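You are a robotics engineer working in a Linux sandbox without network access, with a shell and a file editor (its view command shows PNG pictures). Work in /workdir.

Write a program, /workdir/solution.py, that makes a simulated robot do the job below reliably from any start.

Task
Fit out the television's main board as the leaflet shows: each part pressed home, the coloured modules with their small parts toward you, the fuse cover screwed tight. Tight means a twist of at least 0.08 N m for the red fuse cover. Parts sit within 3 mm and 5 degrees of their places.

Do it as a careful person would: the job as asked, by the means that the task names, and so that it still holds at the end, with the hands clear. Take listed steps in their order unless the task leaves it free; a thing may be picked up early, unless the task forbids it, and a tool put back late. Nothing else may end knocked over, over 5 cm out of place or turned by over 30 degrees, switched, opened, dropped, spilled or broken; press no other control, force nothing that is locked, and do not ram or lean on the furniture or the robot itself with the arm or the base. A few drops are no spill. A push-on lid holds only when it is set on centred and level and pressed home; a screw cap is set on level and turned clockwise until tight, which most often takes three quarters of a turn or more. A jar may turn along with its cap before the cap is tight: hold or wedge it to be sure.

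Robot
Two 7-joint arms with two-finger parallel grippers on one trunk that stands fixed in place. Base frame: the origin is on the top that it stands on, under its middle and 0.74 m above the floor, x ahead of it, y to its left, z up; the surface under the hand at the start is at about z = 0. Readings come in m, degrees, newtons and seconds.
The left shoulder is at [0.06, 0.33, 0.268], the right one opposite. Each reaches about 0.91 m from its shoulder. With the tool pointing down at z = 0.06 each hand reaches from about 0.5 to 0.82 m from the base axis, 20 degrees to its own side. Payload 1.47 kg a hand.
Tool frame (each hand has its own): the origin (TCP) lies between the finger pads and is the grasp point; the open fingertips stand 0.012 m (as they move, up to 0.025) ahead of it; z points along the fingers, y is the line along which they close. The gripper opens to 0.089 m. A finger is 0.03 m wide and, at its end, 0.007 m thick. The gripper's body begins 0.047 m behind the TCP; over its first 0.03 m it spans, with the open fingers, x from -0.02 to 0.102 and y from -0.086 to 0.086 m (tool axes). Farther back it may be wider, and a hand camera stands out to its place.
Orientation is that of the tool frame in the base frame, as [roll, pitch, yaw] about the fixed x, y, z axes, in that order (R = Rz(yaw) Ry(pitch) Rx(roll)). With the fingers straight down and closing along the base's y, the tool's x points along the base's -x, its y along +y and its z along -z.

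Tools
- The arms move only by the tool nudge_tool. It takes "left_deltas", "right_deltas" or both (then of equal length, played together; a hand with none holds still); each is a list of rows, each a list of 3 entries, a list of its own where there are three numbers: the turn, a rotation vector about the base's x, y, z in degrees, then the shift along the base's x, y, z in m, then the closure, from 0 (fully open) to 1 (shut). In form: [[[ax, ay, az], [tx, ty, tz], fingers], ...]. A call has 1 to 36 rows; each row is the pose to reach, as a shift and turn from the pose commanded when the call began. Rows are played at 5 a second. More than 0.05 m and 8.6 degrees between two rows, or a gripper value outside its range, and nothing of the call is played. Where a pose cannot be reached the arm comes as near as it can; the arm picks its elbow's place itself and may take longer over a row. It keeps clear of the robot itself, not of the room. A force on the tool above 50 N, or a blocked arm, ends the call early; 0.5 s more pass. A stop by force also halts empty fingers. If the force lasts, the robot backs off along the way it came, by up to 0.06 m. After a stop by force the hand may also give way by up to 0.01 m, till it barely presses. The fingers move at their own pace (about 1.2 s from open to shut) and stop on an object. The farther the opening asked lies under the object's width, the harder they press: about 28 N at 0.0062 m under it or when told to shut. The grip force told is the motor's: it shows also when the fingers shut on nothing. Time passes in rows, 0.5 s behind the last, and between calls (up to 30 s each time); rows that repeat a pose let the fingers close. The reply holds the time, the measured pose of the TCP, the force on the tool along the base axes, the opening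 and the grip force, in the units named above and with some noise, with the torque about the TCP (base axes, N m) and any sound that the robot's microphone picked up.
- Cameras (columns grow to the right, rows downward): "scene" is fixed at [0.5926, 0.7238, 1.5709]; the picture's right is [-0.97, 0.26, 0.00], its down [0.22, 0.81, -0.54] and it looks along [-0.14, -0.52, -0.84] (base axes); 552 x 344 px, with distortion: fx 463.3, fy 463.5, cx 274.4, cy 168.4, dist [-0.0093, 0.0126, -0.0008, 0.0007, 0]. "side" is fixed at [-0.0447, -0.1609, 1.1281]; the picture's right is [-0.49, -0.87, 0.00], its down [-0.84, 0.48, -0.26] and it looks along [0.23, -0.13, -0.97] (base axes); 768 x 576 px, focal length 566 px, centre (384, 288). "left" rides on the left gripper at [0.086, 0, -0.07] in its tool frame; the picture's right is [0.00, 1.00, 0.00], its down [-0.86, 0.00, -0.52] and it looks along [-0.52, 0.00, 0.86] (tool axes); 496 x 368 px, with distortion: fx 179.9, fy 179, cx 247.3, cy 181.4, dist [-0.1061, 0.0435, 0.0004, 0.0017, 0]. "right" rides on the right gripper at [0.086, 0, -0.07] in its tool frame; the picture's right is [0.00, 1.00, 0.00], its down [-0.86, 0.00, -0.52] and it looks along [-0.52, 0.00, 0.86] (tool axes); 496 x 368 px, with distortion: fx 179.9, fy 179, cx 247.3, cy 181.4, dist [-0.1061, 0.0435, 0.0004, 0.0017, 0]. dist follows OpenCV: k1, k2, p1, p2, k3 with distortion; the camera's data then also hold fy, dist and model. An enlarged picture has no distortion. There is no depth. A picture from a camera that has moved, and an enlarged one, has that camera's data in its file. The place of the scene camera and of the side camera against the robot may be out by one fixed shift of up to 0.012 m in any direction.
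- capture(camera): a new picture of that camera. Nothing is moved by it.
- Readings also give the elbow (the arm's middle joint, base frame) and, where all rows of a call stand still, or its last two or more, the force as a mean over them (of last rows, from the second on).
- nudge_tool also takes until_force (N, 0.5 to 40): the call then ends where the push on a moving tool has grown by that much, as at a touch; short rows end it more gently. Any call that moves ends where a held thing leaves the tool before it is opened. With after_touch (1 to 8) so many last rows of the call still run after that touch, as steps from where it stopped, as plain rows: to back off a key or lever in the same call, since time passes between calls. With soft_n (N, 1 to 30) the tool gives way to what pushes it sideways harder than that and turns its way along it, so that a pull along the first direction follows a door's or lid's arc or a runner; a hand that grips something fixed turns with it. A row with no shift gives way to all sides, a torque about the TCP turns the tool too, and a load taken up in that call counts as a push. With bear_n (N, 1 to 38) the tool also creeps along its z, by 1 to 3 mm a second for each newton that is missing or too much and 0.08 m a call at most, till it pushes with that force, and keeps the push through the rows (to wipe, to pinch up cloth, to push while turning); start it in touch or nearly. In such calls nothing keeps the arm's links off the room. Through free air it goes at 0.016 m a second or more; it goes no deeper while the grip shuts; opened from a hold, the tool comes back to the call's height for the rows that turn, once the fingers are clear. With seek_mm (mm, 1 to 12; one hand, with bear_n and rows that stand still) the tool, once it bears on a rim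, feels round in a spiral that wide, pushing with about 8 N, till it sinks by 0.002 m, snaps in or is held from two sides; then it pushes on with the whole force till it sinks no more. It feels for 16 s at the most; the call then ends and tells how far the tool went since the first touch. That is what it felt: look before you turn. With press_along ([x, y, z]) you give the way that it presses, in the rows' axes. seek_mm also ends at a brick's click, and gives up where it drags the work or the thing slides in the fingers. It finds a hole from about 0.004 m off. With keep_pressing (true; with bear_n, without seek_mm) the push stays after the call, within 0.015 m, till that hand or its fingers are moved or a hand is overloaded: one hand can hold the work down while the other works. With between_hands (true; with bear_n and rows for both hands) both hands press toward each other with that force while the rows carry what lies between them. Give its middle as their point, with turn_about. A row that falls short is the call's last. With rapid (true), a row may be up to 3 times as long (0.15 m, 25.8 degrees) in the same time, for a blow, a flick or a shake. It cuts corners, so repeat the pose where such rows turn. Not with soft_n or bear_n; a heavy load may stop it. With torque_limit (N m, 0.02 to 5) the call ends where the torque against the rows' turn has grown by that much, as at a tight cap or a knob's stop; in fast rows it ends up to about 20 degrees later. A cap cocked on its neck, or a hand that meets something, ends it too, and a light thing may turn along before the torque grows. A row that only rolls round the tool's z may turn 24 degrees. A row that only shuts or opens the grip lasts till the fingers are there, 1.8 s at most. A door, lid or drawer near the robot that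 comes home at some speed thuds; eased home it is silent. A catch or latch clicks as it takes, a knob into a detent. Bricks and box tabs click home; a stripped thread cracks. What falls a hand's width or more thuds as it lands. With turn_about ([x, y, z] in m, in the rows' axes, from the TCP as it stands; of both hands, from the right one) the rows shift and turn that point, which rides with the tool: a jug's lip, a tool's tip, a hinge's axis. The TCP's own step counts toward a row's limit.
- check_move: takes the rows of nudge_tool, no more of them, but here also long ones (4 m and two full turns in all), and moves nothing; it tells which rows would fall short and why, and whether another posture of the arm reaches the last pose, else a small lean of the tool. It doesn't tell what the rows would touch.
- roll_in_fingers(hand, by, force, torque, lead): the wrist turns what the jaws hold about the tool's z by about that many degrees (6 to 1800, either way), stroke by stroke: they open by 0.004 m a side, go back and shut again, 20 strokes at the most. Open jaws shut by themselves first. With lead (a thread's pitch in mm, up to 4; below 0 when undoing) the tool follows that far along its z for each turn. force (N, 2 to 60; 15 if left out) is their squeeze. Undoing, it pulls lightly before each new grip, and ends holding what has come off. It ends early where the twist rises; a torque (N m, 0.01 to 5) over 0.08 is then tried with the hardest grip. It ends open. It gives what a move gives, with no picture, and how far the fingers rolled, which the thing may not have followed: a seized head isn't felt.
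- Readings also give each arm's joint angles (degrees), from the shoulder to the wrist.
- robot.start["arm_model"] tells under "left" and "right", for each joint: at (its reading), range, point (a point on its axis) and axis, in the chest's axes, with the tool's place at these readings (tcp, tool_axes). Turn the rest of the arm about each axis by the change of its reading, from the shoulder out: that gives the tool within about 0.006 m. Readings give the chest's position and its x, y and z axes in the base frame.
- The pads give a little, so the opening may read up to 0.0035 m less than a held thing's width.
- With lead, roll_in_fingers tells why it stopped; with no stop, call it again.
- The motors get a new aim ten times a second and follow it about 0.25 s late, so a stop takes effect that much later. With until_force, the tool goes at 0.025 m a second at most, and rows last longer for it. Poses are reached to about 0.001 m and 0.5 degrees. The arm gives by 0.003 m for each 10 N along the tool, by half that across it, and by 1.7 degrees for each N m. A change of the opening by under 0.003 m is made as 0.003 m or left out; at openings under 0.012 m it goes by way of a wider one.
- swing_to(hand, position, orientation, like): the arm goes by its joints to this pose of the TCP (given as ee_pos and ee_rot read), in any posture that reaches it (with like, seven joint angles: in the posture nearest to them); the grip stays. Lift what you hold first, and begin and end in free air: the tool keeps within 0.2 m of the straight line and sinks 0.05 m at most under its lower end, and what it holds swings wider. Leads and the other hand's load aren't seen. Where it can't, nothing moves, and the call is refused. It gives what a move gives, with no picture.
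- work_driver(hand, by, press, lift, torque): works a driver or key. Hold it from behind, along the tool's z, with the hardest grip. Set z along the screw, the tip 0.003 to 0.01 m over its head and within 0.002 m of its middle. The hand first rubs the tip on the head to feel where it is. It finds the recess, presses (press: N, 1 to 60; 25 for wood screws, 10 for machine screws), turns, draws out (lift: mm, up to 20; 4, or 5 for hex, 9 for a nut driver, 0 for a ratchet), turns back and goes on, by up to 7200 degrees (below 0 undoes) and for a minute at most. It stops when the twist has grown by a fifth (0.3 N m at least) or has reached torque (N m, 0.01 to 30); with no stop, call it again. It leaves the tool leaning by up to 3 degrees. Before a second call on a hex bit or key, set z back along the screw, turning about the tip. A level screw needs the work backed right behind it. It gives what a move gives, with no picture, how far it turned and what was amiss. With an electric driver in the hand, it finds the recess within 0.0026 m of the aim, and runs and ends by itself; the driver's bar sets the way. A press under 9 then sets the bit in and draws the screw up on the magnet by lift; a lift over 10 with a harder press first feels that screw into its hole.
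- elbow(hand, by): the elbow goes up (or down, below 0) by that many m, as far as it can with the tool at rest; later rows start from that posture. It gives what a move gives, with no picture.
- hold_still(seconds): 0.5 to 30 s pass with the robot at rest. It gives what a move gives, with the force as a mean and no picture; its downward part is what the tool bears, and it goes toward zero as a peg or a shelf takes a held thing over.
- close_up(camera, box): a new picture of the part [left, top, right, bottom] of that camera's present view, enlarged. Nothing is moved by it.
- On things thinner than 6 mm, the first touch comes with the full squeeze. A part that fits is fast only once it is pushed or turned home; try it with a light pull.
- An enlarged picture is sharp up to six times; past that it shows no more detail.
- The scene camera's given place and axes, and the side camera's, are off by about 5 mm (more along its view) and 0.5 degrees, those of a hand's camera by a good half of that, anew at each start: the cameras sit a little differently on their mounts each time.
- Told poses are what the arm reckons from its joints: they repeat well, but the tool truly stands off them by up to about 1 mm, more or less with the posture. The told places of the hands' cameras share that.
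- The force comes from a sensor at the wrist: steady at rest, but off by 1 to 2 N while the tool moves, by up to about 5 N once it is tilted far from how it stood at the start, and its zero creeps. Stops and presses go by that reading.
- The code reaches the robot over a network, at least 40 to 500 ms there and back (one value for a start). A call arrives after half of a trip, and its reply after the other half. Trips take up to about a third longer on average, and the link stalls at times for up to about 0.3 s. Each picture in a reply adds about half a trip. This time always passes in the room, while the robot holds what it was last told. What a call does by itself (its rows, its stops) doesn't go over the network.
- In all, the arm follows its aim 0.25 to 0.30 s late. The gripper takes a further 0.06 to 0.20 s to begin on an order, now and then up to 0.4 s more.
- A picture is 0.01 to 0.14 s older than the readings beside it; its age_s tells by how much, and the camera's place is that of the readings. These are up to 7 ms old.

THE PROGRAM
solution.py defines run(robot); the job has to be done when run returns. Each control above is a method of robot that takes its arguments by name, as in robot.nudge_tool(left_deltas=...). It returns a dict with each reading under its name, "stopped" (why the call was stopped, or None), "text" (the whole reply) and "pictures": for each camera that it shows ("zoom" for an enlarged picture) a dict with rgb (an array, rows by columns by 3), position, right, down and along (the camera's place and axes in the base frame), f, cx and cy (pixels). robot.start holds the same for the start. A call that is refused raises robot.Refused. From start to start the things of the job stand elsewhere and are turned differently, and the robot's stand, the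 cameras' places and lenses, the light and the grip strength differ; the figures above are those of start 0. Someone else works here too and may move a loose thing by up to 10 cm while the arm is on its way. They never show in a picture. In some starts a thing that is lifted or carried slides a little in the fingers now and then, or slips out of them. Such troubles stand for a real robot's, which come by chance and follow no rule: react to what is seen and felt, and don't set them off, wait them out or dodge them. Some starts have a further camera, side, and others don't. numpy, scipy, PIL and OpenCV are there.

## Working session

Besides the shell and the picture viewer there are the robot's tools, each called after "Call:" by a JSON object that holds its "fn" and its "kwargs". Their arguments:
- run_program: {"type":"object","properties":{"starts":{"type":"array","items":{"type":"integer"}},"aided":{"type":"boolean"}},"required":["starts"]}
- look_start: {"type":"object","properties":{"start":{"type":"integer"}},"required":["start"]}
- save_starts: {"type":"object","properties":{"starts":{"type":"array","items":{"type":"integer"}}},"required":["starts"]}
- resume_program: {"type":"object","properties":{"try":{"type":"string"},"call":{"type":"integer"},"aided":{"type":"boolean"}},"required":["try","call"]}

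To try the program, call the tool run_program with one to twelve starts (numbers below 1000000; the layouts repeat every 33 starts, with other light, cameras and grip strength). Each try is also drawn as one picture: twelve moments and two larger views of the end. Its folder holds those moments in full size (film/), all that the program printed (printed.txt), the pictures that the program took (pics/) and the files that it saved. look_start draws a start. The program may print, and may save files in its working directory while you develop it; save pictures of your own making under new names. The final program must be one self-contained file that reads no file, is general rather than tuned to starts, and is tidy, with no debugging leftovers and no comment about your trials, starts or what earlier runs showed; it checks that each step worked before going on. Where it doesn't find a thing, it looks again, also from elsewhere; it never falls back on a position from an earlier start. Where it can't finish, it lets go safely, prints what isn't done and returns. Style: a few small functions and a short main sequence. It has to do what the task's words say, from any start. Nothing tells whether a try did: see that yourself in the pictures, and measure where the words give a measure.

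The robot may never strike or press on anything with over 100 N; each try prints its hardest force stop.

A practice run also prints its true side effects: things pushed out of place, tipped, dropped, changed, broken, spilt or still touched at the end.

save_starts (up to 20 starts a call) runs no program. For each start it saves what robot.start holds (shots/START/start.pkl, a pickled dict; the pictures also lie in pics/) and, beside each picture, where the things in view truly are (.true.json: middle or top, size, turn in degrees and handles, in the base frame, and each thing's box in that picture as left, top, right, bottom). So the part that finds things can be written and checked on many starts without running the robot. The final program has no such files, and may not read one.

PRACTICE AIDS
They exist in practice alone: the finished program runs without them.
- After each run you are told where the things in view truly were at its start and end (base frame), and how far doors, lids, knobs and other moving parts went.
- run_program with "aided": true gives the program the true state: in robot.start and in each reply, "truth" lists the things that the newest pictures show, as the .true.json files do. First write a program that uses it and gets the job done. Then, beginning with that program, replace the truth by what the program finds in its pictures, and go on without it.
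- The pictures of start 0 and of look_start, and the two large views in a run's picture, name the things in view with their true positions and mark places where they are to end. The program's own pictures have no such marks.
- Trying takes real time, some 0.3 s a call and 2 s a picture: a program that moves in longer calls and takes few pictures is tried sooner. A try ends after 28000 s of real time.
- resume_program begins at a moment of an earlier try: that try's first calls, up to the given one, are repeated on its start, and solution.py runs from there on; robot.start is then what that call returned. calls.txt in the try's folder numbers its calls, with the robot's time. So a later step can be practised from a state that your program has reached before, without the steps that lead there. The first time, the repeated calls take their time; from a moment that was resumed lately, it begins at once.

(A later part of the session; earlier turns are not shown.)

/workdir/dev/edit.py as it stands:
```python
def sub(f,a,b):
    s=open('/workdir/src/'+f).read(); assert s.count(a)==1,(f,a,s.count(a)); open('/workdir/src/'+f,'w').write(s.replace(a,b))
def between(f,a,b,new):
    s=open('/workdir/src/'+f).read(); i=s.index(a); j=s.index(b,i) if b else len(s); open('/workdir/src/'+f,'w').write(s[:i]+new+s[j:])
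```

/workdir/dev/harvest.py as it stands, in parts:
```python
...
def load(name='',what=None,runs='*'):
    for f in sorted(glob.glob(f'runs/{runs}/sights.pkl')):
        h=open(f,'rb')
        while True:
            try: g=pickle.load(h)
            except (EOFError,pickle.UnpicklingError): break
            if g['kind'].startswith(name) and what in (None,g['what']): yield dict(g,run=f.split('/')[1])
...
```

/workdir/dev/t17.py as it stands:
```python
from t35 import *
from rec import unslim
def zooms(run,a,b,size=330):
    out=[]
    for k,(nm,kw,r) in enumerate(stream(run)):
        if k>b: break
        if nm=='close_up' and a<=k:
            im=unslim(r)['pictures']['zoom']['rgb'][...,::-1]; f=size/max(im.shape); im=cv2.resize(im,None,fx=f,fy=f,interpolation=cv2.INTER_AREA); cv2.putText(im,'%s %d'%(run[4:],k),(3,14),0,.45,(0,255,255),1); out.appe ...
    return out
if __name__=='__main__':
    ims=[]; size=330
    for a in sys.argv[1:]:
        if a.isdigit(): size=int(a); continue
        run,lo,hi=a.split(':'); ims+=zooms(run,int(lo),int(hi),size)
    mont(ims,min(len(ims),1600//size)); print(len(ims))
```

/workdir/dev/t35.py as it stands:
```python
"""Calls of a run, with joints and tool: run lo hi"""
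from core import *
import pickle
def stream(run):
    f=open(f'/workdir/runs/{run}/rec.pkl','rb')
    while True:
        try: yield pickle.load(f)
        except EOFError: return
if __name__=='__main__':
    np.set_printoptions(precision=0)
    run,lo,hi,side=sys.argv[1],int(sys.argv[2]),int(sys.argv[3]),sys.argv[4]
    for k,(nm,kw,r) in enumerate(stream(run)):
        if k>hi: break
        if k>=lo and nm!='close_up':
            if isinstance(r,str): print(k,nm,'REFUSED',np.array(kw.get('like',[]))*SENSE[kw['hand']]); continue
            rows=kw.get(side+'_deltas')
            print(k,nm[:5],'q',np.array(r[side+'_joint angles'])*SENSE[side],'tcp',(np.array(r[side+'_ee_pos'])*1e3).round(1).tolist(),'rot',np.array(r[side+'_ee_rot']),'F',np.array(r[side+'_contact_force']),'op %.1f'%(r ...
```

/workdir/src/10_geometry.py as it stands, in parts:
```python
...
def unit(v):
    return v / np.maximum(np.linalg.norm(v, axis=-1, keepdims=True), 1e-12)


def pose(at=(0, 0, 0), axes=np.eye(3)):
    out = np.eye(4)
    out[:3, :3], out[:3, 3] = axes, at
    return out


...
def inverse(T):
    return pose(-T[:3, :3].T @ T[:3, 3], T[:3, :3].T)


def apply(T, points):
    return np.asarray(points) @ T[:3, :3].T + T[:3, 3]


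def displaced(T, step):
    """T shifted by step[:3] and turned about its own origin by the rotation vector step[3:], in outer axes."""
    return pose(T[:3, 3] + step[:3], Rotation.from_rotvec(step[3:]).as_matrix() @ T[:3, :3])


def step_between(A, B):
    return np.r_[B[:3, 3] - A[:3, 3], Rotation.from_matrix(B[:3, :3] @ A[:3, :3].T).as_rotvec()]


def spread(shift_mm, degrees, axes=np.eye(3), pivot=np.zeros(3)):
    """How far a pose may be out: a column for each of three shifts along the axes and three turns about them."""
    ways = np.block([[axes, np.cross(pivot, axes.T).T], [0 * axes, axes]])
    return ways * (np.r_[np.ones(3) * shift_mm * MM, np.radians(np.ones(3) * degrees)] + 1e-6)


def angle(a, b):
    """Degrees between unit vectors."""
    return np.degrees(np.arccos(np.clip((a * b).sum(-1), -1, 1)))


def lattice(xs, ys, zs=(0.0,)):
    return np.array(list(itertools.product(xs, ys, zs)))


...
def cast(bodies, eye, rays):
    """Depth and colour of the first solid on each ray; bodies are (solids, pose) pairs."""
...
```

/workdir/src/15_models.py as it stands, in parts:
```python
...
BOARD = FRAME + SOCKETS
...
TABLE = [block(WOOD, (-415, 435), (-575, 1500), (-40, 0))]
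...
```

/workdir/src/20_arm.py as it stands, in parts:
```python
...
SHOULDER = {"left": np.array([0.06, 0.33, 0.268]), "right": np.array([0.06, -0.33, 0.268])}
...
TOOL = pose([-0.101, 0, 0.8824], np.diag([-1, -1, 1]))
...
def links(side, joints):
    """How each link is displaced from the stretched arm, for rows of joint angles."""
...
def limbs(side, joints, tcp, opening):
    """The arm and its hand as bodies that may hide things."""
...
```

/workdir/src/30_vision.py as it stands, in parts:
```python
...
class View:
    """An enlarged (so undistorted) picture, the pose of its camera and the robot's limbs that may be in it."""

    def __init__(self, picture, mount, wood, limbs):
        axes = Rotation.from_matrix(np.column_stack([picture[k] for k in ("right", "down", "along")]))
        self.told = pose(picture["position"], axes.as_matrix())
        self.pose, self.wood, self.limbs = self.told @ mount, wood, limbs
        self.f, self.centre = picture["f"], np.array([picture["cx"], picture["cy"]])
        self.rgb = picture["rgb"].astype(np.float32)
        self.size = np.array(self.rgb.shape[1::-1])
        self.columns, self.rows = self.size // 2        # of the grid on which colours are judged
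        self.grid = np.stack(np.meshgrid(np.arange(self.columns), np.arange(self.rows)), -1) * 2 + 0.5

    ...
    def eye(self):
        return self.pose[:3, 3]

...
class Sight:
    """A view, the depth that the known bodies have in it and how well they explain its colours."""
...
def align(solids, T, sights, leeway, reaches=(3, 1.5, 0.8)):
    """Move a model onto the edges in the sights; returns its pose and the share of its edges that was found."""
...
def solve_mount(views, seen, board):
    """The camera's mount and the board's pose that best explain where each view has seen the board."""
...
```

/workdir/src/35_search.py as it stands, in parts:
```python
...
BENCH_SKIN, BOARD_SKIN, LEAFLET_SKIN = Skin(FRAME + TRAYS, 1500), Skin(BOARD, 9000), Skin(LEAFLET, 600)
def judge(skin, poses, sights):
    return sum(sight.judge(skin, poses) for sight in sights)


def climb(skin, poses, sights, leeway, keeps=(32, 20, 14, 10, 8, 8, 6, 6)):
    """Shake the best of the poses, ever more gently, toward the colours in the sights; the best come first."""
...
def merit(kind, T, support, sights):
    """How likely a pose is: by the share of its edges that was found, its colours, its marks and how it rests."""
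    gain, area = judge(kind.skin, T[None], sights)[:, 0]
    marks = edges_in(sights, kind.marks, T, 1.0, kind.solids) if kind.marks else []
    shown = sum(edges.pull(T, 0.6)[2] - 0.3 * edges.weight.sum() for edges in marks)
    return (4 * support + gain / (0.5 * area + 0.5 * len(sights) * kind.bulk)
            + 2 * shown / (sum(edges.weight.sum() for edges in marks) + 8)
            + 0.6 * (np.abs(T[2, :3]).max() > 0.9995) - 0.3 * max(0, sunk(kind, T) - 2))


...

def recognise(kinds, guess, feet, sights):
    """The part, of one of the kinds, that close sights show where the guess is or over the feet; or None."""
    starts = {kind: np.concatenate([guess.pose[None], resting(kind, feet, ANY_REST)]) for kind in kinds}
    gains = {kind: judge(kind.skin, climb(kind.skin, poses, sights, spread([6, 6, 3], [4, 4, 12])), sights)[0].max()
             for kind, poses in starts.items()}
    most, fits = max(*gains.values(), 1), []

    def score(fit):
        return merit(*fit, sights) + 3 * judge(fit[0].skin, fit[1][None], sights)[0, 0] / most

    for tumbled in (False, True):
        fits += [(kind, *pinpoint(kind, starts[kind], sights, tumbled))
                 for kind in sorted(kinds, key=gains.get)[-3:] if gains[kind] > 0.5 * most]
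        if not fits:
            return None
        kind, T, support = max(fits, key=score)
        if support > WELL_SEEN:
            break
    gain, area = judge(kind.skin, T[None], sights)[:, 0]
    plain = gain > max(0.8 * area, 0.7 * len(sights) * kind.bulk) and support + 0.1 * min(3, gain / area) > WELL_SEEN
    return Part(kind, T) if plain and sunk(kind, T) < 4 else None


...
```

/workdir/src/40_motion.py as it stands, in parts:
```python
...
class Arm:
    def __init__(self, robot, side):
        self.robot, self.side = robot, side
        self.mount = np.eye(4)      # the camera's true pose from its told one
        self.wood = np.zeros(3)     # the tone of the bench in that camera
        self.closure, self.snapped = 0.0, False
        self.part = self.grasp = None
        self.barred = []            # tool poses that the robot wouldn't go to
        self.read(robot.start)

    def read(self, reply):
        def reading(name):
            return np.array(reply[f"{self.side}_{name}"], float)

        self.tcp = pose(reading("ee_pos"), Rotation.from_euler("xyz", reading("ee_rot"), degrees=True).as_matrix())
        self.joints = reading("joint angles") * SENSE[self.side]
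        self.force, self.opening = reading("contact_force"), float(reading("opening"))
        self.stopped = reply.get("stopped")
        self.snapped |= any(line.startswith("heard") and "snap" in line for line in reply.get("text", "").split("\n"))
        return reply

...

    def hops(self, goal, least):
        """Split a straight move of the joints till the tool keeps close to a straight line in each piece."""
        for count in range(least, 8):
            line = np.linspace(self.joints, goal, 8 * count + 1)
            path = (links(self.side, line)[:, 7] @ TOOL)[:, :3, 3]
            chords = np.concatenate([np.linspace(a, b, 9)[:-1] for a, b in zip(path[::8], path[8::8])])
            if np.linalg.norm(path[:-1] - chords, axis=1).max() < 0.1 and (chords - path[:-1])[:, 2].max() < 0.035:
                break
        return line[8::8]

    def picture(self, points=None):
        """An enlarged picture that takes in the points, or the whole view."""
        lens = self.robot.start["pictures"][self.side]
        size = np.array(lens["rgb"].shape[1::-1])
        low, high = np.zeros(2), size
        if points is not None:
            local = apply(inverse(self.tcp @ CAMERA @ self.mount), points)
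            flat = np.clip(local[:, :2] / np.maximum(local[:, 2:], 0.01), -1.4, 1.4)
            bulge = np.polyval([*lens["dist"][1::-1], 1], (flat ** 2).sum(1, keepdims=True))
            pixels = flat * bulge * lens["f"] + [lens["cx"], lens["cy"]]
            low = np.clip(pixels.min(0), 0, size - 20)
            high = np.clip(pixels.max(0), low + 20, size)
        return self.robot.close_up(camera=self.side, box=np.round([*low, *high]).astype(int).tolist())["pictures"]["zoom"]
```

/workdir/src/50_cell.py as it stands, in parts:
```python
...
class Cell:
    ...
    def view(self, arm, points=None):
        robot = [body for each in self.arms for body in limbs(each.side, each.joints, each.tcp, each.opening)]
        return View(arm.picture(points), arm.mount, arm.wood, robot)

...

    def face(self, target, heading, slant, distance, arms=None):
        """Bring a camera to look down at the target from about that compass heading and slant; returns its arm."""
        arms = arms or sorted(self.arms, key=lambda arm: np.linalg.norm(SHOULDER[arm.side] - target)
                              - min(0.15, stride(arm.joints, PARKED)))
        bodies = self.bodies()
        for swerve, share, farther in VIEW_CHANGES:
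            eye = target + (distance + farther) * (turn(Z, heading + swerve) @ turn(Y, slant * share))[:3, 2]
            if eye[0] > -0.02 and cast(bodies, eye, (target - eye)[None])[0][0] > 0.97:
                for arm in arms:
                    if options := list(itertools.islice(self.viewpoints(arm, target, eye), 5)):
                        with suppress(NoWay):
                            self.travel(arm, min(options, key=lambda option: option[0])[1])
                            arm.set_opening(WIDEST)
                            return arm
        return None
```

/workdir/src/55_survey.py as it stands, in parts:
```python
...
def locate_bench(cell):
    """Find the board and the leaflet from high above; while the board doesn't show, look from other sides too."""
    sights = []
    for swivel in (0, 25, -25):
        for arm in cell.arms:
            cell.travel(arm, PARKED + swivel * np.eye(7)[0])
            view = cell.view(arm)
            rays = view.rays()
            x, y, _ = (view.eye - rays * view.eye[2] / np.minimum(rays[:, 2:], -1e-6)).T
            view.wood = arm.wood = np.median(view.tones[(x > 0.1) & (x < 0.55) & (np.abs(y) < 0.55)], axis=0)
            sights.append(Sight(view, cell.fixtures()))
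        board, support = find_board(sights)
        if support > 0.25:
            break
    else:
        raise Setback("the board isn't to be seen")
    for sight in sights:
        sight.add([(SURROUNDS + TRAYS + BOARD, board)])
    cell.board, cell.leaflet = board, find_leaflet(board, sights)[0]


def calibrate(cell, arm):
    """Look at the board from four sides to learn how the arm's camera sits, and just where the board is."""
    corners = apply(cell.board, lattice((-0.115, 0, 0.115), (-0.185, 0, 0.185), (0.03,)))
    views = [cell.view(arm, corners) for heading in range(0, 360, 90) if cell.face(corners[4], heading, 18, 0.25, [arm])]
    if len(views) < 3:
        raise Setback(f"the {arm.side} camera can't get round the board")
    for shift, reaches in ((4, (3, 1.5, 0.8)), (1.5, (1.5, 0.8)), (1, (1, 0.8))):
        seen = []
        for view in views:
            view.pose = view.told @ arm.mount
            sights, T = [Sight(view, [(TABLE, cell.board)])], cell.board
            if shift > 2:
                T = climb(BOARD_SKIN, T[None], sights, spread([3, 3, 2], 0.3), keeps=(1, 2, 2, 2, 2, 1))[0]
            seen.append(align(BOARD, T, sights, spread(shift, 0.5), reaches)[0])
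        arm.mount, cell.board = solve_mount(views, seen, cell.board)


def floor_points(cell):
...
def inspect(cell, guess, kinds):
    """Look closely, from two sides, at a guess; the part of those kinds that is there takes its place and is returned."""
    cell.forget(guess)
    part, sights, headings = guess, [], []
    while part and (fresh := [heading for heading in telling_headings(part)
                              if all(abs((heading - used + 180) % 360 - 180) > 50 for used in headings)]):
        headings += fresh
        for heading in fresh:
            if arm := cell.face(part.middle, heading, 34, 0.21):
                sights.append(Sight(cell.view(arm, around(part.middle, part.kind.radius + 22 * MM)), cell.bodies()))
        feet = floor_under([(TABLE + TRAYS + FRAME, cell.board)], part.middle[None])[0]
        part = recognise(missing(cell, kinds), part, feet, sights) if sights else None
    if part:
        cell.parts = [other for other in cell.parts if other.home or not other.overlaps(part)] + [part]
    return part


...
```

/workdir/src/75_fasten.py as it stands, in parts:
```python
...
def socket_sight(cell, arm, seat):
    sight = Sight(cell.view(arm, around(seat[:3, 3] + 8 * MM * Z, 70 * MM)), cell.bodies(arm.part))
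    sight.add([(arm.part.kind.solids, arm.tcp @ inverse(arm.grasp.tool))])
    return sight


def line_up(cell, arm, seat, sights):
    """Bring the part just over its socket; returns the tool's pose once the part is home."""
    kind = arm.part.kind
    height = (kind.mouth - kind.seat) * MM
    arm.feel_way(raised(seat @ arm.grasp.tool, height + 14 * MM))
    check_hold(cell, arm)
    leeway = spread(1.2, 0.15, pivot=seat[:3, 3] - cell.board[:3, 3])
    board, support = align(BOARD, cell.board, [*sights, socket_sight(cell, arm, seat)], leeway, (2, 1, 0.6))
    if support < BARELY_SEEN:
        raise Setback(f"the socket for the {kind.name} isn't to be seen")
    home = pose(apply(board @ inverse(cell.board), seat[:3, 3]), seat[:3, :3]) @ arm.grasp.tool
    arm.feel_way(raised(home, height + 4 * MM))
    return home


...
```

```bash
cd /workdir && export OMP_NUM_THREADS=1 OPENBLAS_NUM_THREADS=1 && cat > dev/t41.py <<'E'
from core import *
np.set_printoptions(precision=1)
def S6(T): return step_between(np.eye(4),T)*np.repeat([1e3,57.3],3)
def views_of(D,side): return [View(p,np.eye(4),w,[b for a in arms for b in limbs(*a)]) for s,p,w,arms in D['views'] if s==side]
def cal(views,board,stages,verbose):
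    mount=np.eye(4); marks=lattice((-0.09,0.09),(-0.16,0.16),(0.034,))
    for shift,reaches in stages:
        seen=[];sup=[]
        for view in views:
            view.pose=view.told@mount; sights,T=[Sight(view,[(TABLE,board)])],board
            if shift>2: T=climb(BOARD_SKIN,T[None],sights,spread([3,3,2],0.3),keeps=(1,2,2,2,2,1))[0]
            T,s=align(BOARD,T,sights,spread(shift,0.5),reaches); seen.append(T); sup.append(s)
        mount,board=solve_mount(views,seen,board)
        res=[np.abs(unit(apply(inverse(v.told@mount)@board,marks))-unit(apply(inverse(v.pose)@T,marks))).max()*280 for v,T in zip(views,seen)]
        if verbose: print('     sup',(np.array(sup)*100).round(),'res',np.array(res),'mount',S6(mount),'board',S6(board))
    return mount,board,sup,res
if __name__=='__main__':
  for f in [f for a in sys.argv[1:] for f in sorted(glob.glob(f'/tmp/cal/{a}.pkl'))]:
    D=pickle.load(open(f,'rb')); board=D['board0']
    for side in SHOULDER:
        V=len(sys.argv)==2 and '*' not in sys.argv[1]
        m,board,sup,res=cal(views_of(D,side),board,((4,(3,1.5,.8)),(1.5,(1.5,.8)),(1,(1,.8))),V)
        print(f[9:-4],side[0],'sup',(np.array(sup)*100).round(),'res',np.array(res),'mount',S6(m),'board',S6(board),flush=True)
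E
python3 dev/t41.py 023_start339; timeout 500 python3 dev/t41.py '023*' '022*' '021*'
```

```text
     sup [48. 67. 66. 63.] res [2.2 0.7 0.9 1.1] mount [-1.9  3.3 -4.5  0.2  0.  -0.2] board [260.5  57.4  -0.2  -0.1   0.    0.2]
     sup [66. 67. 65. 63.] res [0.4 0.4 0.4 0.5] mount [-1.8  1.7 -4.3 -0.1 -0.  -0. ] board [260.4  57.6  -0.3  -0.1   0.    0.2]
     sup [66. 67. 66. 63.] res [0.4 0.3 0.4 0.5] mount [-1.7  1.6 -4.2 -0.1 -0.  -0. ] board [260.4  57.6  -0.4  -0.1   0.    0.2]
023_start339 l sup [66. 67. 66. 63.] res [0.4 0.3 0.4 0.5] mount [-1.7  1.6 -4.2 -0.1 -0.  -0. ] board [260.4  57.6  -0.4  -0.1   0.    0.2]
     sup [60. 64. 66. 62.] res [0.6 0.3 0.5 0.3] mount [ 0.   3.5 -2.2 -0.4  0.1 -0.1] board [258.5  59.2  -0.5  -0.1   0.    0. ]
     sup [60. 64. 66. 63.] res [0.6 0.3 0.5 0.3] mount [ 0.   3.5 -2.1 -0.4  0.1 -0.1] board [258.5  59.2  -0.6  -0.1   0.    0. ]
     sup [60. 64. 66. 63.] res [0.5 0.3 0.5 0.3] mount [ 0.1  3.5 -2.  -0.4  0.1 -0.1] board [258.5  59.2  -0.7  -0.1   0.    0. ]
023_start339 r sup [60. 64. 66. 63.] res [0.5 0.3 0.5 0.3] mount [ 0.1  3.5 -2.  -0.4  0.1 -0.1] board [258.5  59.2  -0.7  -0.1   0.    0. ]
023_start330 l sup [67. 69. 68. 65.] res [0.5 0.4 0.5 0.2] mount [ 1.4 -0.3  2.7 -0.3  0.1 -0. ] board [ 310.6 -290.6    0.2    0.    -0.     0. ]
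023_start330 r sup [55. 55. 59. 59.] res [0.3 0.4 0.4 0.4] mount [ 0.2  1.4 -2.9  0.   0.1  0.2] board [ 310.2 -290.6   -0.1    0.    -0.1   -0.1]
023_start331 l sup [63. 64. 68. 65.] res [0.4 0.2 0.3 0.2] mount [ 0.9 -0.3 -4.1 -0.1 -0.2  0.1] board [ 360.3 -140.9   -0.3   -0.    -0.     0. ]
023_start331 r sup [58. 60. 61. 61.] res [0.3 0.3 0.3 0.4] mount [ 0.8 -0.9 -2.9  0.1  0.1 -0. ] board [ 360.1 -141.    -0.5    0.    -0.1    0.3]
023_start334 l sup [62. 61. 63. 63.] res [0.6 0.2 0.4 0.2] mount [ 0.6  0.7 -0.8  0.1  0.4 -0.4] board [310.1  60.5  -0.1  -0.    0.    0.1]
023_start334 r sup [65. 63. 67. 67.] res [0.2 0.3 0.2 0.2] mount [-1.4  1.6 -0.2 -0.2 -0.2  0.1] board [310.4  60.   -0.2  -0.   -0.   -0. ]
023_start339 l sup [66. 67. 66. 63.] res [0.4 0.3 0.4 0.5] mount [-1.8  1.6 -4.2 -0.1 -0.  -0. ] board [260.4  57.6  -0.4  -0.1   0.    0.2]
023_start339 r sup [60. 64. 66. 63.] res [0.5 0.2 0.5 0.3] mount [ 0.1  3.5 -2.  -0.4  0.1 -0.1] board [258.5  59.2  -0.7  -0.1   0.    0. ]
023_start342 l sup [66. 67. 70. 68.] res [0.3 0.3 0.4 0.3] mount [ 0.9  1.6 -7.7 -0.3  0.   0.1] board [ 308.7 -189.7   -0.6    0.    -0.     0. ]
023_start342 r sup [54. 56. 57. 57.] res [0.5 0.1 0.2 0.3] mount [ 0.9 -2.1 -2.  -0.2  0.2 -0.2] board [ 308.5 -190.    -0.7   -0.    -0.    -0.1]
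023_start352 l sup [58. 59. 63. 58.] res [0.3 0.2 0.4 0.3] mount [ 3.6  0.9 -4.2  0.  -0.   0.2] board [310.4 -89.3  -0.4   0.   -0.    0. ]
023_start352 r sup [56. 59. 59. 61.] res [0.2 0.3 0.1 0.3] mount [-0.2 -0.2  7.4 -0.1 -0.   0.1] board [308.9 -89.2   0.1   0.1  -0.1  -0.1]
023_start356 l sup [65. 68. 69. 66.] res [0.5 0.3 0.4 0.2] mount [-2.1  2.2  2.9 -0.2 -0.1 -0. ] board [359.1 -40.2   0.1   0.   -0.   -0.1]
023_start356 r sup [66. 66. 69. 67.] res [0.5 0.2 0.2 0.2] mount [ 0.6 -1.5  2.8 -0.3 -0.1 -0.1] board [358.9 -40.3   0.3  -0.1  -0.    0. ]
023_start360 l sup [57. 57. 61. 58.] res [0.4 0.4 0.3 0.5] mount [ 1.8  3.1  3.6 -0.2 -0.1 -0.1] board [360.2  59.4   0.1  -0.   -0.   -0.1]
023_start360 r sup [60. 65. 62. 66.] res [0.1 0.3 0.2 0.3] mount [ 2.2  0.1 -1.3 -0.3  0.3 -0. ] board [359.7  59.8  -0.   -0.   -0.   -0.1]
022_start0 l sup [65. 68. 67. 64.] res [0.6 0.2 0.4 0.4] mount [-0.9  4.6  2.3 -0.   0.1 -0.3] board [ 311.1 -288.9   -0.     0.1   -0.    -0.1]
022_start0 r sup [63. 66. 69. 69.] res [0.3 0.3 0.3 0.3] mount [-4.   1.1 -1.8  0.1 -0.1  0. ] board [ 310.  -289.5   -0.2    0.1   -0.1   -0.1]
022_start1 l sup [62. 62. 66. 60.] res [0.3 0.4 0.3 0.3] mount [-0.2 -0.3 -4.1 -0.2 -0.1  0.2] board [ 360.1 -139.6   -0.3    0.    -0.     0. ]
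022_start1 r sup [66. 68. 70. 66.] res [0.2 0.2 0.2 0.3] mount [ 0.7 -0.4  4.2 -0.  -0.2 -0.1] board [ 359.9 -139.8    0.     0.    -0.     0.1]
022_start12 l sup [64. 67. 68. 67.] res [0.4 0.4 0.4 0.2] mount [ 3.2  0.6  4.3 -0.3  0.2 -0.1] board [ 310.7 -190.     0.3    0.    -0.1    0. ]
022_start12 r sup [56. 58. 58. 58.] res [0.3 0.2 0.3 0.4] mount [-2.6  2.4 -2.6 -0.   0.1  0.1] board [ 310.8 -189.5   -0.1    0.    -0.1   -0. ]
022_start15 l sup [59. 60. 65. 61.] res [0.4 0.3 0.2 0.3] mount [ 0.9  2.2 -1.5 -0.   0.  -0.1] board [359.8  60.4  -0.2  -0.   -0.   -0.1]
022_start15 r sup [57. 62. 62. 62.] res [0.4 0.3 0.2 0.3] mount [-4.2 -1.4 -0.6 -0.   0.1 -0. ] board [360.   60.3  -0.2   0.   -0.1  -0. ]
022_start22 l sup [63. 66. 68. 66.] res [0.4 0.1 0.3 0.1] mount [ 0.5  0.3 -2.2  0.3  0.   0.2] board [310.  -89.1  -0.2   0.   -0.   -0. ]
022_start22 r sup [60. 63. 63. 66.] res [0.3 0.1 0.2 0.3] mount [ 0.3 -1.5 -8.5 -0.1  0.2 -0.3] board [309.  -89.5  -0.7   0.1  -0.   -0. ]
022_start26 l sup [64. 67. 69. 66.] res [0.6 0.3 0.4 0.2] mount [ 0.1 -0.7 -5.2 -0.1  0.3  0. ] board [360.1 -40.2  -0.3   0.   -0.   -0.1]
022_start26 r sup [63. 63. 66. 64.] res [0.4 0.2 0.3 0.3] mount [ 1.4 -2.9 -3.  -0.1 -0.1 -0. ] board [358.8 -40.7  -0.4  -0.   -0.    0.1]
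022_start30 l sup [67. 66. 67. 65.] res [0.4 0.2 0.2 0.1] mount [-2.1  1.9  1.2 -0.3 -0.1  0.2] board [358.   60.8  -0.    0.    0.    0.3]
022_start30 r sup [67. 65. 73. 67.] res [0.2 0.4 0.1 0.2] mount [-1.6 -3.6 -7.   0.1  0.1  0. ] board [359.3  60.8  -0.4   0.   -0.   -0. ]
022_start4 l sup [70. 69. 72. 66.] res [0.3 0.3 0.2 0.1] mount [-0.2 -2.4  2.7  0.2  0.2 -0. ] board [308.6  60.2   0.3  -0.   -0.    0.2]
022_start4 r sup [58. 57. 59. 59.] res [0.5 0.2 0.2 0.2] mount [ 0.3  0.5  2.8 -0.  -0.1  0.2] board [309.   60.2   0.5  -0.   -0.   -0.2]
021_start0 l sup [66. 68. 67. 64.] res [0.6 0.3 0.4 0.4] mount [-0.8  4.5  2.4 -0.   0.1 -0.2] board [ 311.  -289.1   -0.     0.1   -0.    -0.2]
021_start0 r sup [63. 66. 69. 69.] res [0.2 0.3 0.4 0.2] mount [-3.8  0.9 -2.   0.1 -0.1 -0. ] board [ 309.8 -289.4   -0.2    0.1   -0.    -0.1]
021_start12 l sup [65. 67. 68. 68.] res [0.3 0.4 0.3 0.2] mount [ 3.2  0.7  4.2 -0.2  0.1  0.1] board [ 310.7 -190.1    0.2    0.    -0.1   -0.1]
021_start12 r sup [56. 58. 58. 59.] res [0.4 0.1 0.4 0.4] mount [-2.7  2.1 -2.7 -0.1  0.1  0.1] board [ 310.9 -189.5   -0.1    0.    -0.1    0.1]
021_start15 l sup [59. 59. 65. 61.] res [0.4 0.3 0.2 0.3] mount [ 0.9  2.1 -1.5 -0.   0.1 -0.1] board [360.   60.5  -0.2   0.   -0.   -0. ]
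021_start15 r sup [57. 62. 64. 61.] res [0.5 0.3 0.3 0.4] mount [-4.  -1.7 -0.5 -0.1  0.  -0.1] board [360.1  60.4  -0.3   0.1  -0.    0. ]
021_start18 l sup [62. 63. 67. 64.] res [0.4 0.3 0.3 0.3] mount [ 0.4 -0.9 -1.3 -0.2 -0.   0.3] board [359.9  60.   -0.1  -0.   -0.    0.1]
021_start18 r sup [63. 66. 65. 67.] res [0.1 0.3 0.2 0.2] mount [ 1.4 -0.9  0.6 -0.  -0.  -0.1] board [360.2  60.1   0.   -0.   -0.   -0.2]
021_start2 l sup [64. 66. 69. 66.] res [0.6 0.3 0.4 0.2] mount [-1.3  2.9 -1.7 -0.3 -0.3  0. ] board [360.   61.1  -0.2   0.   -0.    0. ]
021_start2 r sup [67. 65. 73. 68.] res [0.3 0.3 0.3 0.3] mount [ 1.8 -3.8  1.4 -0.1 -0.2 -0.2] board [359.8  60.9   0.    0.   -0.1   0.1]
021_start22 l sup [64. 66. 68. 65.] res [0.5 0.1 0.4 0.2] mount [ 0.5  0.2 -2.2  0.3  0.   0.2] board [310.  -89.1  -0.2   0.   -0.   -0. ]
021_start22 r sup [60. 63. 62. 66.] res [0.3 0.1 0.3 0.3] mount [ 0.2 -1.5 -8.4 -0.1  0.2 -0.3] board [309.1 -89.5  -0.7   0.   -0.    0. ]
021_start26 l sup [65. 66. 70. 66.] res [0.4 0.3 0.3 0.2] mount [ 0.1 -0.7 -5.2 -0.1  0.3  0.2] board [359.9 -40.4  -0.4   0.   -0.   -0.2]
021_start26 r sup [63. 64. 66. 64.] res [0.5 0.2 0.3 0.4] mount [ 1.4 -2.9 -2.9 -0.1 -0.1  0. ] board [358.8 -40.9  -0.4  -0.   -0.    0.1]
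021_start28 l sup [66. 67. 70. 64.] res [0.5 0.2 0.3 0.2] mount [-0.3  2.8  3.4 -0.   0.   0.1] board [359.8 -39.8   0.1   0.   -0.    0. ]
021_start28 r sup [64. 64. 68. 64.] res [0.4 0.6 0.5 0.5] mount [ 1.5  3.2  2.7  0.1 -0.   0.2] board [358.6 -41.3   0.2  -0.1   0.    0. ]
021_start30 l sup [67. 66. 67. 65.] res [0.4 0.3 0.2 0.2] mount [-2.4  1.9  1.1 -0.4 -0.1  0.2] board [358.1  60.7   0.    0.    0.    0.3]
021_start30 r sup [68. 66. 74. 67.] res [0.1 0.3 0.2 0.3] mount [-1.5 -3.6 -7.   0.1  0.1 -0. ] board [359.3  60.8  -0.3   0.1  -0.    0. ]
021_start4 l sup [71. 69. 73. 66.] res [0.3 0.2 0.2 0.1] mount [-0.1 -2.4  2.6  0.1  0.1  0.1] board [308.7  60.1   0.3  -0.   -0.    0.1]
021_start4 r sup [58. 57. 60. 59.] res [0.3 0.4 0.1 0.2] mount [ 0.1  0.6  3.  -0.   0.   0.1] board [309.   60.2   0.4  -0.   -0.   -0. ]
021_start6 l sup [67. 68. 69. 65.] res [0.3 0.2 0.2 0.2] mount [ 4.3  0.9 -0.4  0.2  0.2  0.1] board [359.5  61.2  -0.1   0.   -0.   -0.1]
021_start6 r sup [66. 65. 72. 64.] res [0.3 0.4 0.2 0.3] mount [ 0.1 -0.7 -5.9  0.  -0.   0.1] board [359.5  61.2  -0.5   0.   -0.    0. ]
021_start9 l sup [64. 64. 63. 63.] res [0.1 0.4 0.2 0.3] mount [ 0.9  0.9  2.9  0.2  0.1 -0. ] board [259.5  60.    0.1  -0.   -0.   -0.2]
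021_start9 r sup [69. 65. 74. 67.] res [0.2 0.2 0.2 0.3] mount [ 1.  -0.4 -2.2  0.1  0.1  0.2] board [259.7  59.8   0.   -0.   -0.    0. ]
```

```bash
cd /workdir && export OMP_NUM_THREADS=1 OPENBLAS_NUM_THREADS=1 && python3 dev/t17.py 380 023_start331:408:425 023_start339:450:467; awk '$1>=405 && $1<=470' runs/023_start331/log.txt | cut -c1-200; awk '$1>=450 && $1<=500' runs/023_start339/log.txt | cut -c1-200; grep -h " take " runs/023*/log.txt | awk '{print $5}' | sort | awk '{a[NR]=$1} END {print NR, a[1],a[2],a[3],a[5],a[10],a[20],a[int(NR/2)]}'
```

```text
10
 409   733 press   SNAP 6.5:7 6.3:9 5.6:14 5.0:17 4.1:20 3.6:24 0.6:21 0.6:1 xy [-0.4 -0.1] left [2.3 1.3 0.6]
 413   738 looks_seated   True sup 0.74 misfit [2.  0.8 2.3] T[flybac [ 0.2 -0.7 -0.4] -90.0 2 [0.029, 0.09]]
 413   738 insert RESULT flyback transformer True
 413   738 ==== STEP 4 heat sink
 419   747 inspect heat sink [ 535 -125   10] ->  [ 535.1 -124.8    9.9] z[-32  95   0] y[-95 -32   0]  (hea:0.61)
 419   747 first_move right stopovers 2 cost 2.8 lean 0/0 w 32.0 open 46/46 tool [-21.7   0.   17. ] to [ 155.3 -110.3    9. ]
 425   759 SETBACK the heat sink isn't where it was
 425   759 FORGET heat sink [ 535. -125.   10.] carry
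 441   788 inspect(4s) heat sink [ 506 -173   10] ->  [ 504.6 -170.3    9.6] z[-28  96   0] y[-96 -28   0]  (hea:0.66 hea:0.61)
 441   788 survey(4s) missing [] green  [407 141  32]; white  [348 227  32]; fuse [ 287 -526   23]; relay [ 230 -279    9]; heat s [ 208 -333   10]; relay [ 520 -463   10]; capaci [ 294 -602   13]; tu
 447   798 inspect heat sink [ 505 -170   10] ->  [ 504.4 -170.2   10.4] z[-28  96  -1] y[-96 -28   0]  (hea:0.61)
 447   798 first_move right stopovers 2 cost 2.7 lean 1/0 w 34.0 open 48/48 tool [-21.5   0.   17. ] to [169.9 -98.8   9. ]
 455   814 take   sup 0.83 refined [ 0.7 -0.5  0.1  0.4  0.   0.2] opening 34.0
 461   828 check_hold   sup 0.83 0.69 0.69 0.28 change [-0.2  0.8  0.9  0.2 -0.3 -0.3] z[  0 100   1] 
 465   838 touch_down   by [ 0.2  0.1 -3.5] force [0.3 0.3 0.5] over floor 8.2
 450   711 press   SNAP 7.7:3 6.7:7 6.4:10 6.0:12 5.7:16 5.1:17 4.7:20 4.0:23 0.7:20 0.7:1 xy [ 0.8 -0.1] left [1.  0.8 1.2]
 454   715 looks_seated   True sup 0.76 misfit [0.5 0.7 0.8] T[flybac [-0.8 -0.8 -0.5] 91.0 1 [0.029, 0.09]]
 454   715 insert RESULT flyback transformer True
 454   715 ==== STEP 4 heat sink
 460   725 inspect(2s) heat sink [107  59   7] ->  [107.6  61.3  10.1] z[ 51 -86   0] y[86 51  0] T[heat s [-0.4 -1.7  1.1] 31.0 90 [0.0, 0.018]] (hea:0.67)
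 460   725 first_move right stopovers 2 cost 3.4 lean 15/15 w 34.0 open 48/48 tool [-24.5   6.6  17. ] to [ 485.6 -180.8    9. ]
 467   738 SETBACK the heat sink isn't where it was
 467   738 FORGET heat sink [108.  61.  10.] carry
 482   761 inspect(2s) heat sink [120 120   9] ->  [121.4 115.5  10.1] z[ 45 -89   0] y[89 45  0] T[heat s [ 0.4 -3.5  1.1] 27.0 90 [0.0, 0.018]] (hea:0.47 hea*:0.39)
 482   761 survey(3s) missing [] green  [307 341  30]; white  [248 427  31]; fuse [ 187 -330   16]; power  [ 380 -297   19]; relay [ 225 -272   16]; capaci [ 502 -339   13]; capaci [ 376 -163   13]; r
 491   774 inspect(2s) heat sink [121 116  10] ->  [120.2 116.5   8.2] z[ 46 -89   1] y[89 46 -2] T[heat s [-0.8 -2.5 -0.8] 27.0 90 [0.0, 0.018]] (hea:0.60)
 491   774 first_move right stopovers 2 cost 2.4 lean 1/0 w 34.0 open 48/48 tool [-24.5  -6.   17. ] to [ 451.6 -180.8    9. ]
 500   790 take   sup 0.83 refined [-0.1  1.3  2.1  1.  -0.6 -0.3] opening 34.0
268 0.34 0.40 0.46 0.48 0.51 0.53 0.67
```

View /workdir/dev/m.png

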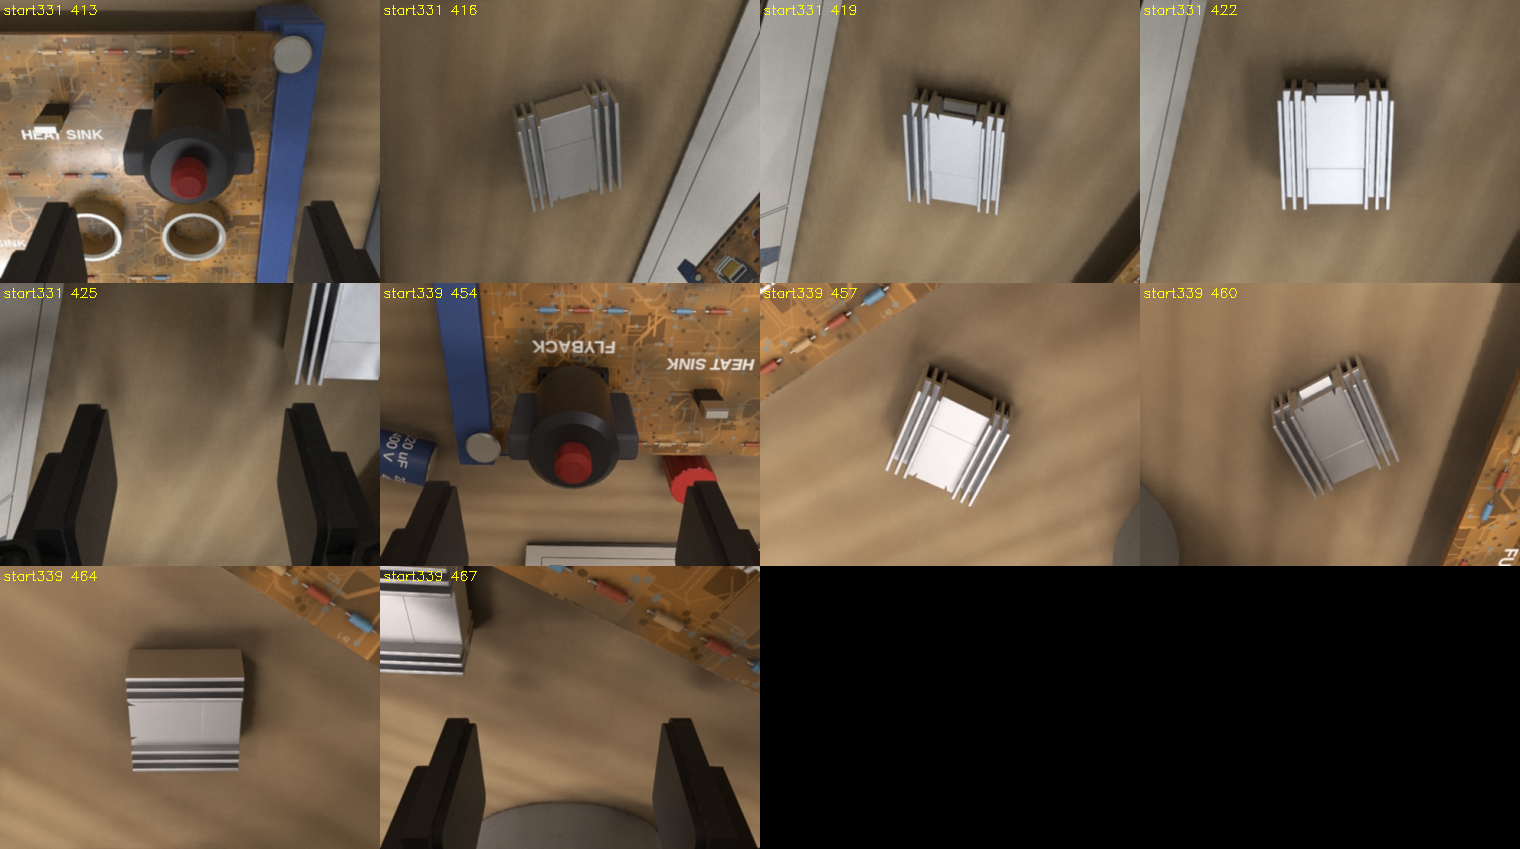

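```bash
cd /workdir/dev && cat > /tmp/e.py <<'E'
from edit import *
# hops that keep the tilt even
between('40_motion.py','    def hops(self','    def picture(','''    def hops(self, goal, least):
        """Split a straight move of the joints till the tool's place and tilt change evenly in each piece.

        The robot keeps to the straight move only then.
        """
        for count in range(least, 12):
            line = np.linspace(self.joints, goal, 8 * count + 1)
            tools = links(self.side, line)[:, 7] @ TOOL
            path = np.c_[tools[:, :3, 3], tools[:, 2, :3]]
            even = np.concatenate([np.linspace(a, b, 9)[:-1] for a, b in zip(path[::8], path[8::8])])
            stray, tilt = (even - path[:-1])[:, :3], angle(unit(even[:, 3:]), path[:-1, 3:])
            if np.linalg.norm(stray, axis=1).max() < 0.1 and stray[:, 2].max() < 0.035 and tilt.max() < 4:
                break
        return line[8::8]

''')
# each arm's offset
sub('40_motion.py','''        self.wood = np.zeros(3)     # the tone of the bench in that camera
''','''        self.offset = np.zeros(3)   # the hand's true place from its told one
        self.wood = np.zeros(3)     # the tone of the bench in its camera
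''')
sub('40_motion.py','''        self.tcp = pose(reading("ee_pos"), Rotation.from_euler("xyz", reading("ee_rot"), degrees=True).as_matrix())
''','''        axes = Rotation.from_euler("xyz", reading("ee_rot"), degrees=True).as_matrix()
        self.tcp = pose(reading("ee_pos") + self.offset, axes)
''')
sub('30_vision.py','def __init__(self, picture, mount, wood, limbs):','def __init__(self, picture, arm, limbs):')
sub('30_vision.py','''        self.told = pose(picture["position"], axes.as_matrix())
        self.pose, self.wood, self.limbs = self.told @ mount, wood, limbs''','''        self.told = pose(picture["position"] + arm.offset, axes.as_matrix())
        self.pose, self.wood, self.limbs = self.told @ arm.mount, arm.wood, limbs''')
sub('50_cell.py','View(arm.picture(points), arm.mount, arm.wood, robot)','View(arm.picture(points), arm, robot)')
sub('55_survey.py','''to learn how the arm's camera sits, and just where the board is."""''','''to learn how the arm's camera sits; returns the board's pose for this arm."""''')
sub('55_survey.py','''        arm.mount, cell.board = solve_mount(views, seen, cell.board)
''','''        arm.mount, cell.board = solve_mount(views, seen, cell.board)
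    return cell.board
''')
sub('80_job.py','''            for arm in cell.arms:
                calibrate(cell, arm)
            return
''','''            boards = [calibrate(cell, arm) for arm in cell.arms]
            cell.board = displaced(boards[0], step_between(*boards) / 2)
            for arm, board in zip(cell.arms, boards):
                arm.offset += (cell.board - board)[:3, 3]
            return
''')
sub('75_fasten.py','''    leeway = spread(1.2, 0.15, pivot=seat[:3, 3] - cell.board[:3, 3])
    board, support = align(BOARD, cell.board, [*sights, socket_sight(cell, arm, seat)], leeway, (2, 1, 0.6))
''','''    sights, pivot = [*sights, socket_sight(cell, arm, seat)], seat[:3, 3] - cell.board[:3, 3]
    board, support = max((align(BOARD, cell.board, sights, spread(shift, 0.15, pivot=pivot), reaches)
                          for shift, reaches in ((1.2, (2, 1, 0.6)), (2.5, (4, 2, 1, 0.6)))), key=lambda fit: fit[1])
''')
# two views that differ
sub('50_cell.py','''    def face(self, target, heading, slant, distance, arms=None):
        """Bring a camera to look down at the target from about that compass heading and slant; returns its arm."""''','''    def face(self, target, heading, slant, distance, arms=None, unlike=()):
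        """Bring a camera to look down at the target from about that compass heading and slant; returns its arm.

        The view differs well from those from the points unlike.
        """''')
sub('50_cell.py','''            if eye[0] > -0.02 and cast(bodies, eye, (target - eye)[None])[0][0] > 0.97:
''','''            fresh = all(angle(unit(eye - target), unit(point - target)) > 29 for point in unlike)
            if fresh and eye[0] > -0.02 and cast(bodies, eye, (target - eye)[None])[0][0] > 0.97:
''')
sub('55_survey.py','''            if arm := cell.face(part.middle, heading, 34, 0.21):''','''            if arm := cell.face(part.middle, heading, 34, 0.21, unlike=[sight.view.eye for sight in sights[-1:]]):''')
# a part rests on its floor
sub('35_search.py','''def recognise(kinds''','''def grounded(kind, T, support, floor, sights):
    """The pose, slid along the line of sight till the part rests at the floor's height, if it fits as well there."""
    ray = apply(T, kind.middle) - sights[0].view.eye
    slid = pose(ray * (floor - apply(T, kind.corners)[:, 2].min()) / ray[2]) @ T
    fit = align(kind.solids, slid, sights, spread([3, 3, 0.4], [0.5, 0.5, 3]))
    return fit if fit[1] > support - 0.03 else (T, support)


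def recognise(kinds''')
sub('35_search.py','''    gain, area = judge(kind.skin, T[None], sights)[:, 0]
    plain =''','''    T, support = grounded(kind, T, support, feet[0][2], sights)
    gain, area = judge(kind.skin, T[None], sights)[:, 0]
    plain =''')
E
PYTHONPATH=. python3 /tmp/e.py && sed -i 's/along=d\[.pose.\]\[:3,2\],f=d\[.f.\],cx=d\[.centre.\]\[0\],cy=d\[.centre.\]\[1\]),np.eye(4),d\[.wood.\],\[\])/along=d["pose"][:3,2],f=d["f"],cx=d["centre"][0],cy=d["centre"][1]),Cam(d["wood"]),[])/' harvest.py && cat >> core.py <<'E'
class Cam:
    def __init__(s,wood,mount=np.eye(4)): s.wood,s.mount,s.offset=wood,mount,np.zeros(3)
E
grep -n "Cam(" harvest.py | cut -c1-80; cd .. ; export OMP_NUM_THREADS=1 OPENBLAS_NUM_THREADS=1; cat > dev/t42.py <<'E'
from core import *
S=[s for s in pickle.load(open('/tmp/swings.pkl','rb')) if s['run']>='023']
class A: hops=Arm.hops
n=[]
for s in S:
    a=A(); a.side=s['side']; a.joints=s['a']; n.append(len(a.hops(s['goal'],1)))
print(len(n),np.bincount(n),np.mean(n))
E
python3 dev/t42.py; (timeout 560 python3 dev/t33.py '023_start339' '023_start331' | cut -c1-260)
```

```text
7:    v=View(dict(rgb=cv2.imdecode(d['rgb'],1),position=d['pose'][:3,3],right=d[
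4393 [   0 2165 1482  613  119   10    4] 1.711358980195766
352 cpu [0.57 2.61] rejected false 194
023_start339 59 blue module True blue module [  4.26  58.1  179.47] [-0.79  0.8  -2.93] [('blue mo', 0.33, 5.6, 2.8), ('blue mo', 0.28, 5.3, 2.7)]
023_start339 86 fuse True fuse [0.09 0.12 0.  ] [ 0.32 -5.36 -5.8 ] [('fuse', 0.5, 3.6, 1.1), ('fuse', 0.5, 3.6, 1.2)]
023_start339 105 relay True relay [0.03 0.08 0.45] [ 0.39 -3.57  0.69] [('relay', 0.45, 6.1, 2.8), ('relay', 0.44, 6.1, 2.8)]
023_start339 135 heat sink True heat sink [0.05 0.13 0.46] [ 0.83 -3.01 -0.22] [('heat si', 0.55, 6.2, 2.3)]
023_start339 204 heat sink True heat sink [0.39 0.63 0.81] [-0.96 -3.31 -1.5 ] [('heat si', 0.49, 6.5, 2.9), ('heat si', 0.49, 6.5, 3.0)]
023_start339 482 heat sink True heat sink [0.14 0.81 0.4 ] [ 0.44 -3.57  0.39] [('heat si', 0.46, 7.0, 3.3), ('heat si', 0.46, 6.1, 3.1)]
023_start339 601 heat sink True heat sink [1.28 2.99 1.87] [-1.24 -1.53 -0.45] [('heat si', 0.46, 7.6, 3.6), ('heat si', 0.46, 7.5, 3.6)]
023_start339 644 heat sink True heat sink [1.85 2.83 0.7 ] [-0.58 -0.84  0.45] [('heat si', 0.41, 4.2, 3.0), ('heat si', 0.41, 4.2, 3.1)]
023_start339 790 heat sink True heat sink [0.83 2.28 1.36] [-0.22 -1.93  0.22] [('heat si', 0.44, 4.3, 3.0), ('heat si', 0.39, 4.4, 3.6)]
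023_start339 920 shield can True shield can [28.15 27.49 90.27] [ 0.85  0.12 -0.57] [('shield ', 0.56, 7.9, 3.7)]
023_start339 1350 relay True relay [0.67 2.89 1.03] [ 1.14 -1.54 -1.14] [('relay', 0.44, 6.4, 3.4), ('relay', 0.44, 6.4, 3.4)]
023_start339 1396 relay True relay [0.7  2.85 1.08] [ 0.83 -1.56 -0.66] [('relay', 0.46, 6.4, 3.3), ('relay', 0.46, 6.4, 3.3)]
023_start339 1596 fuse True fuse [0.02 0.03 0.  ] [ 0.14 -5.77 -6.88] [('fuse', 0.51, 3.8, 1.4), ('fuse', 0.51, 3.8, 1.4)]
023_start339 1619 fuse True fuse [0.02 0.03 0.  ] [ 0.61 -6.61 -7.67] [('fuse', 0.49, 3.6, 1.2), ('fuse', 0.48, 3.4, 1.1)]
023_start339 1634 fuse True fuse [0.15 0.22 0.01] [ 0.5  -6.24 -6.59] [('fuse', 0.5, 3.9, 1.5), ('fuse', 0.58, 3.7, 1.6)]
023_start339 1657 fuse True fuse [0.   0.01 0.  ] [ 0.33 -5.34 -5.63] [('fuse', 0.45, 3.5, 1.3), ('fuse', 0.5, 3.8, 1.3)]
023_start339 1672 fuse True fuse [5.29 1.15 9.59] [-0.27 -3.56 -6.  ] [('fuse', 0.45, 3.5, 1.3), ('fuse', 0.58, 3.7, 1.6)]
023_start339 1695 fuse True fuse [0.83 0.04 1.76] [ 0.41 -5.34 -6.04] [('fuse', 0.52, 3.7, 1.2)]
023_start339 1709 fuse True fuse [0.04 0.05 0.  ] [ 0.39 -6.09 -6.99] [('fuse', 0.52, 3.9, 1.4), ('fuse', 0.48, 3.6, 1.2)]
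023_start339 1732 fuse True fuse [1.05 1.45 0.02] [ 0.34 -5.24 -5.64] [('fuse', 0.54, 3.9, 1.3)]
023_start339 1747 fuse True fuse [0.68 0.96 0.01] [ 0.5  -6.51 -6.97] [('fuse', 0.5, 3.7, 1.2), ('fuse', 0.49, 3.8, 1.4)]
023_start339 1787 fuse True None None None []
023_start339 2990 fuse True None None None []
023_start339 3502 fuse True None None None [('fuse', 0.55, 2.4, -0.4)]
023_start339 3590 fuse False fuse [ 12.55  27.19 127.58] None [('fuse', 0.18, 3.9, 2.1), ('fuse', 0.31, 4.7, 2.5)]
023_start339 4066 fuse True None None None []
023_start339 4177 fuse False fuse [ 21.7    1.43 168.92] None [('fuse', 0.39, 3.6, 1.6), ('fuse', 0.3, 3.2, 2.2)]
023_start331 102 heat sink False heat sink [ 12.36   4.77 131.57] [ 0.41 -0.76  0.95] [('tuner', 0.04, -0.2, -1.0), ('heat si', 0.4, 1.3, 3.4), ('tuner', 0.05, -2.0, -2.2), ('heat si', 0.68, 7.1, 2.7)]
```

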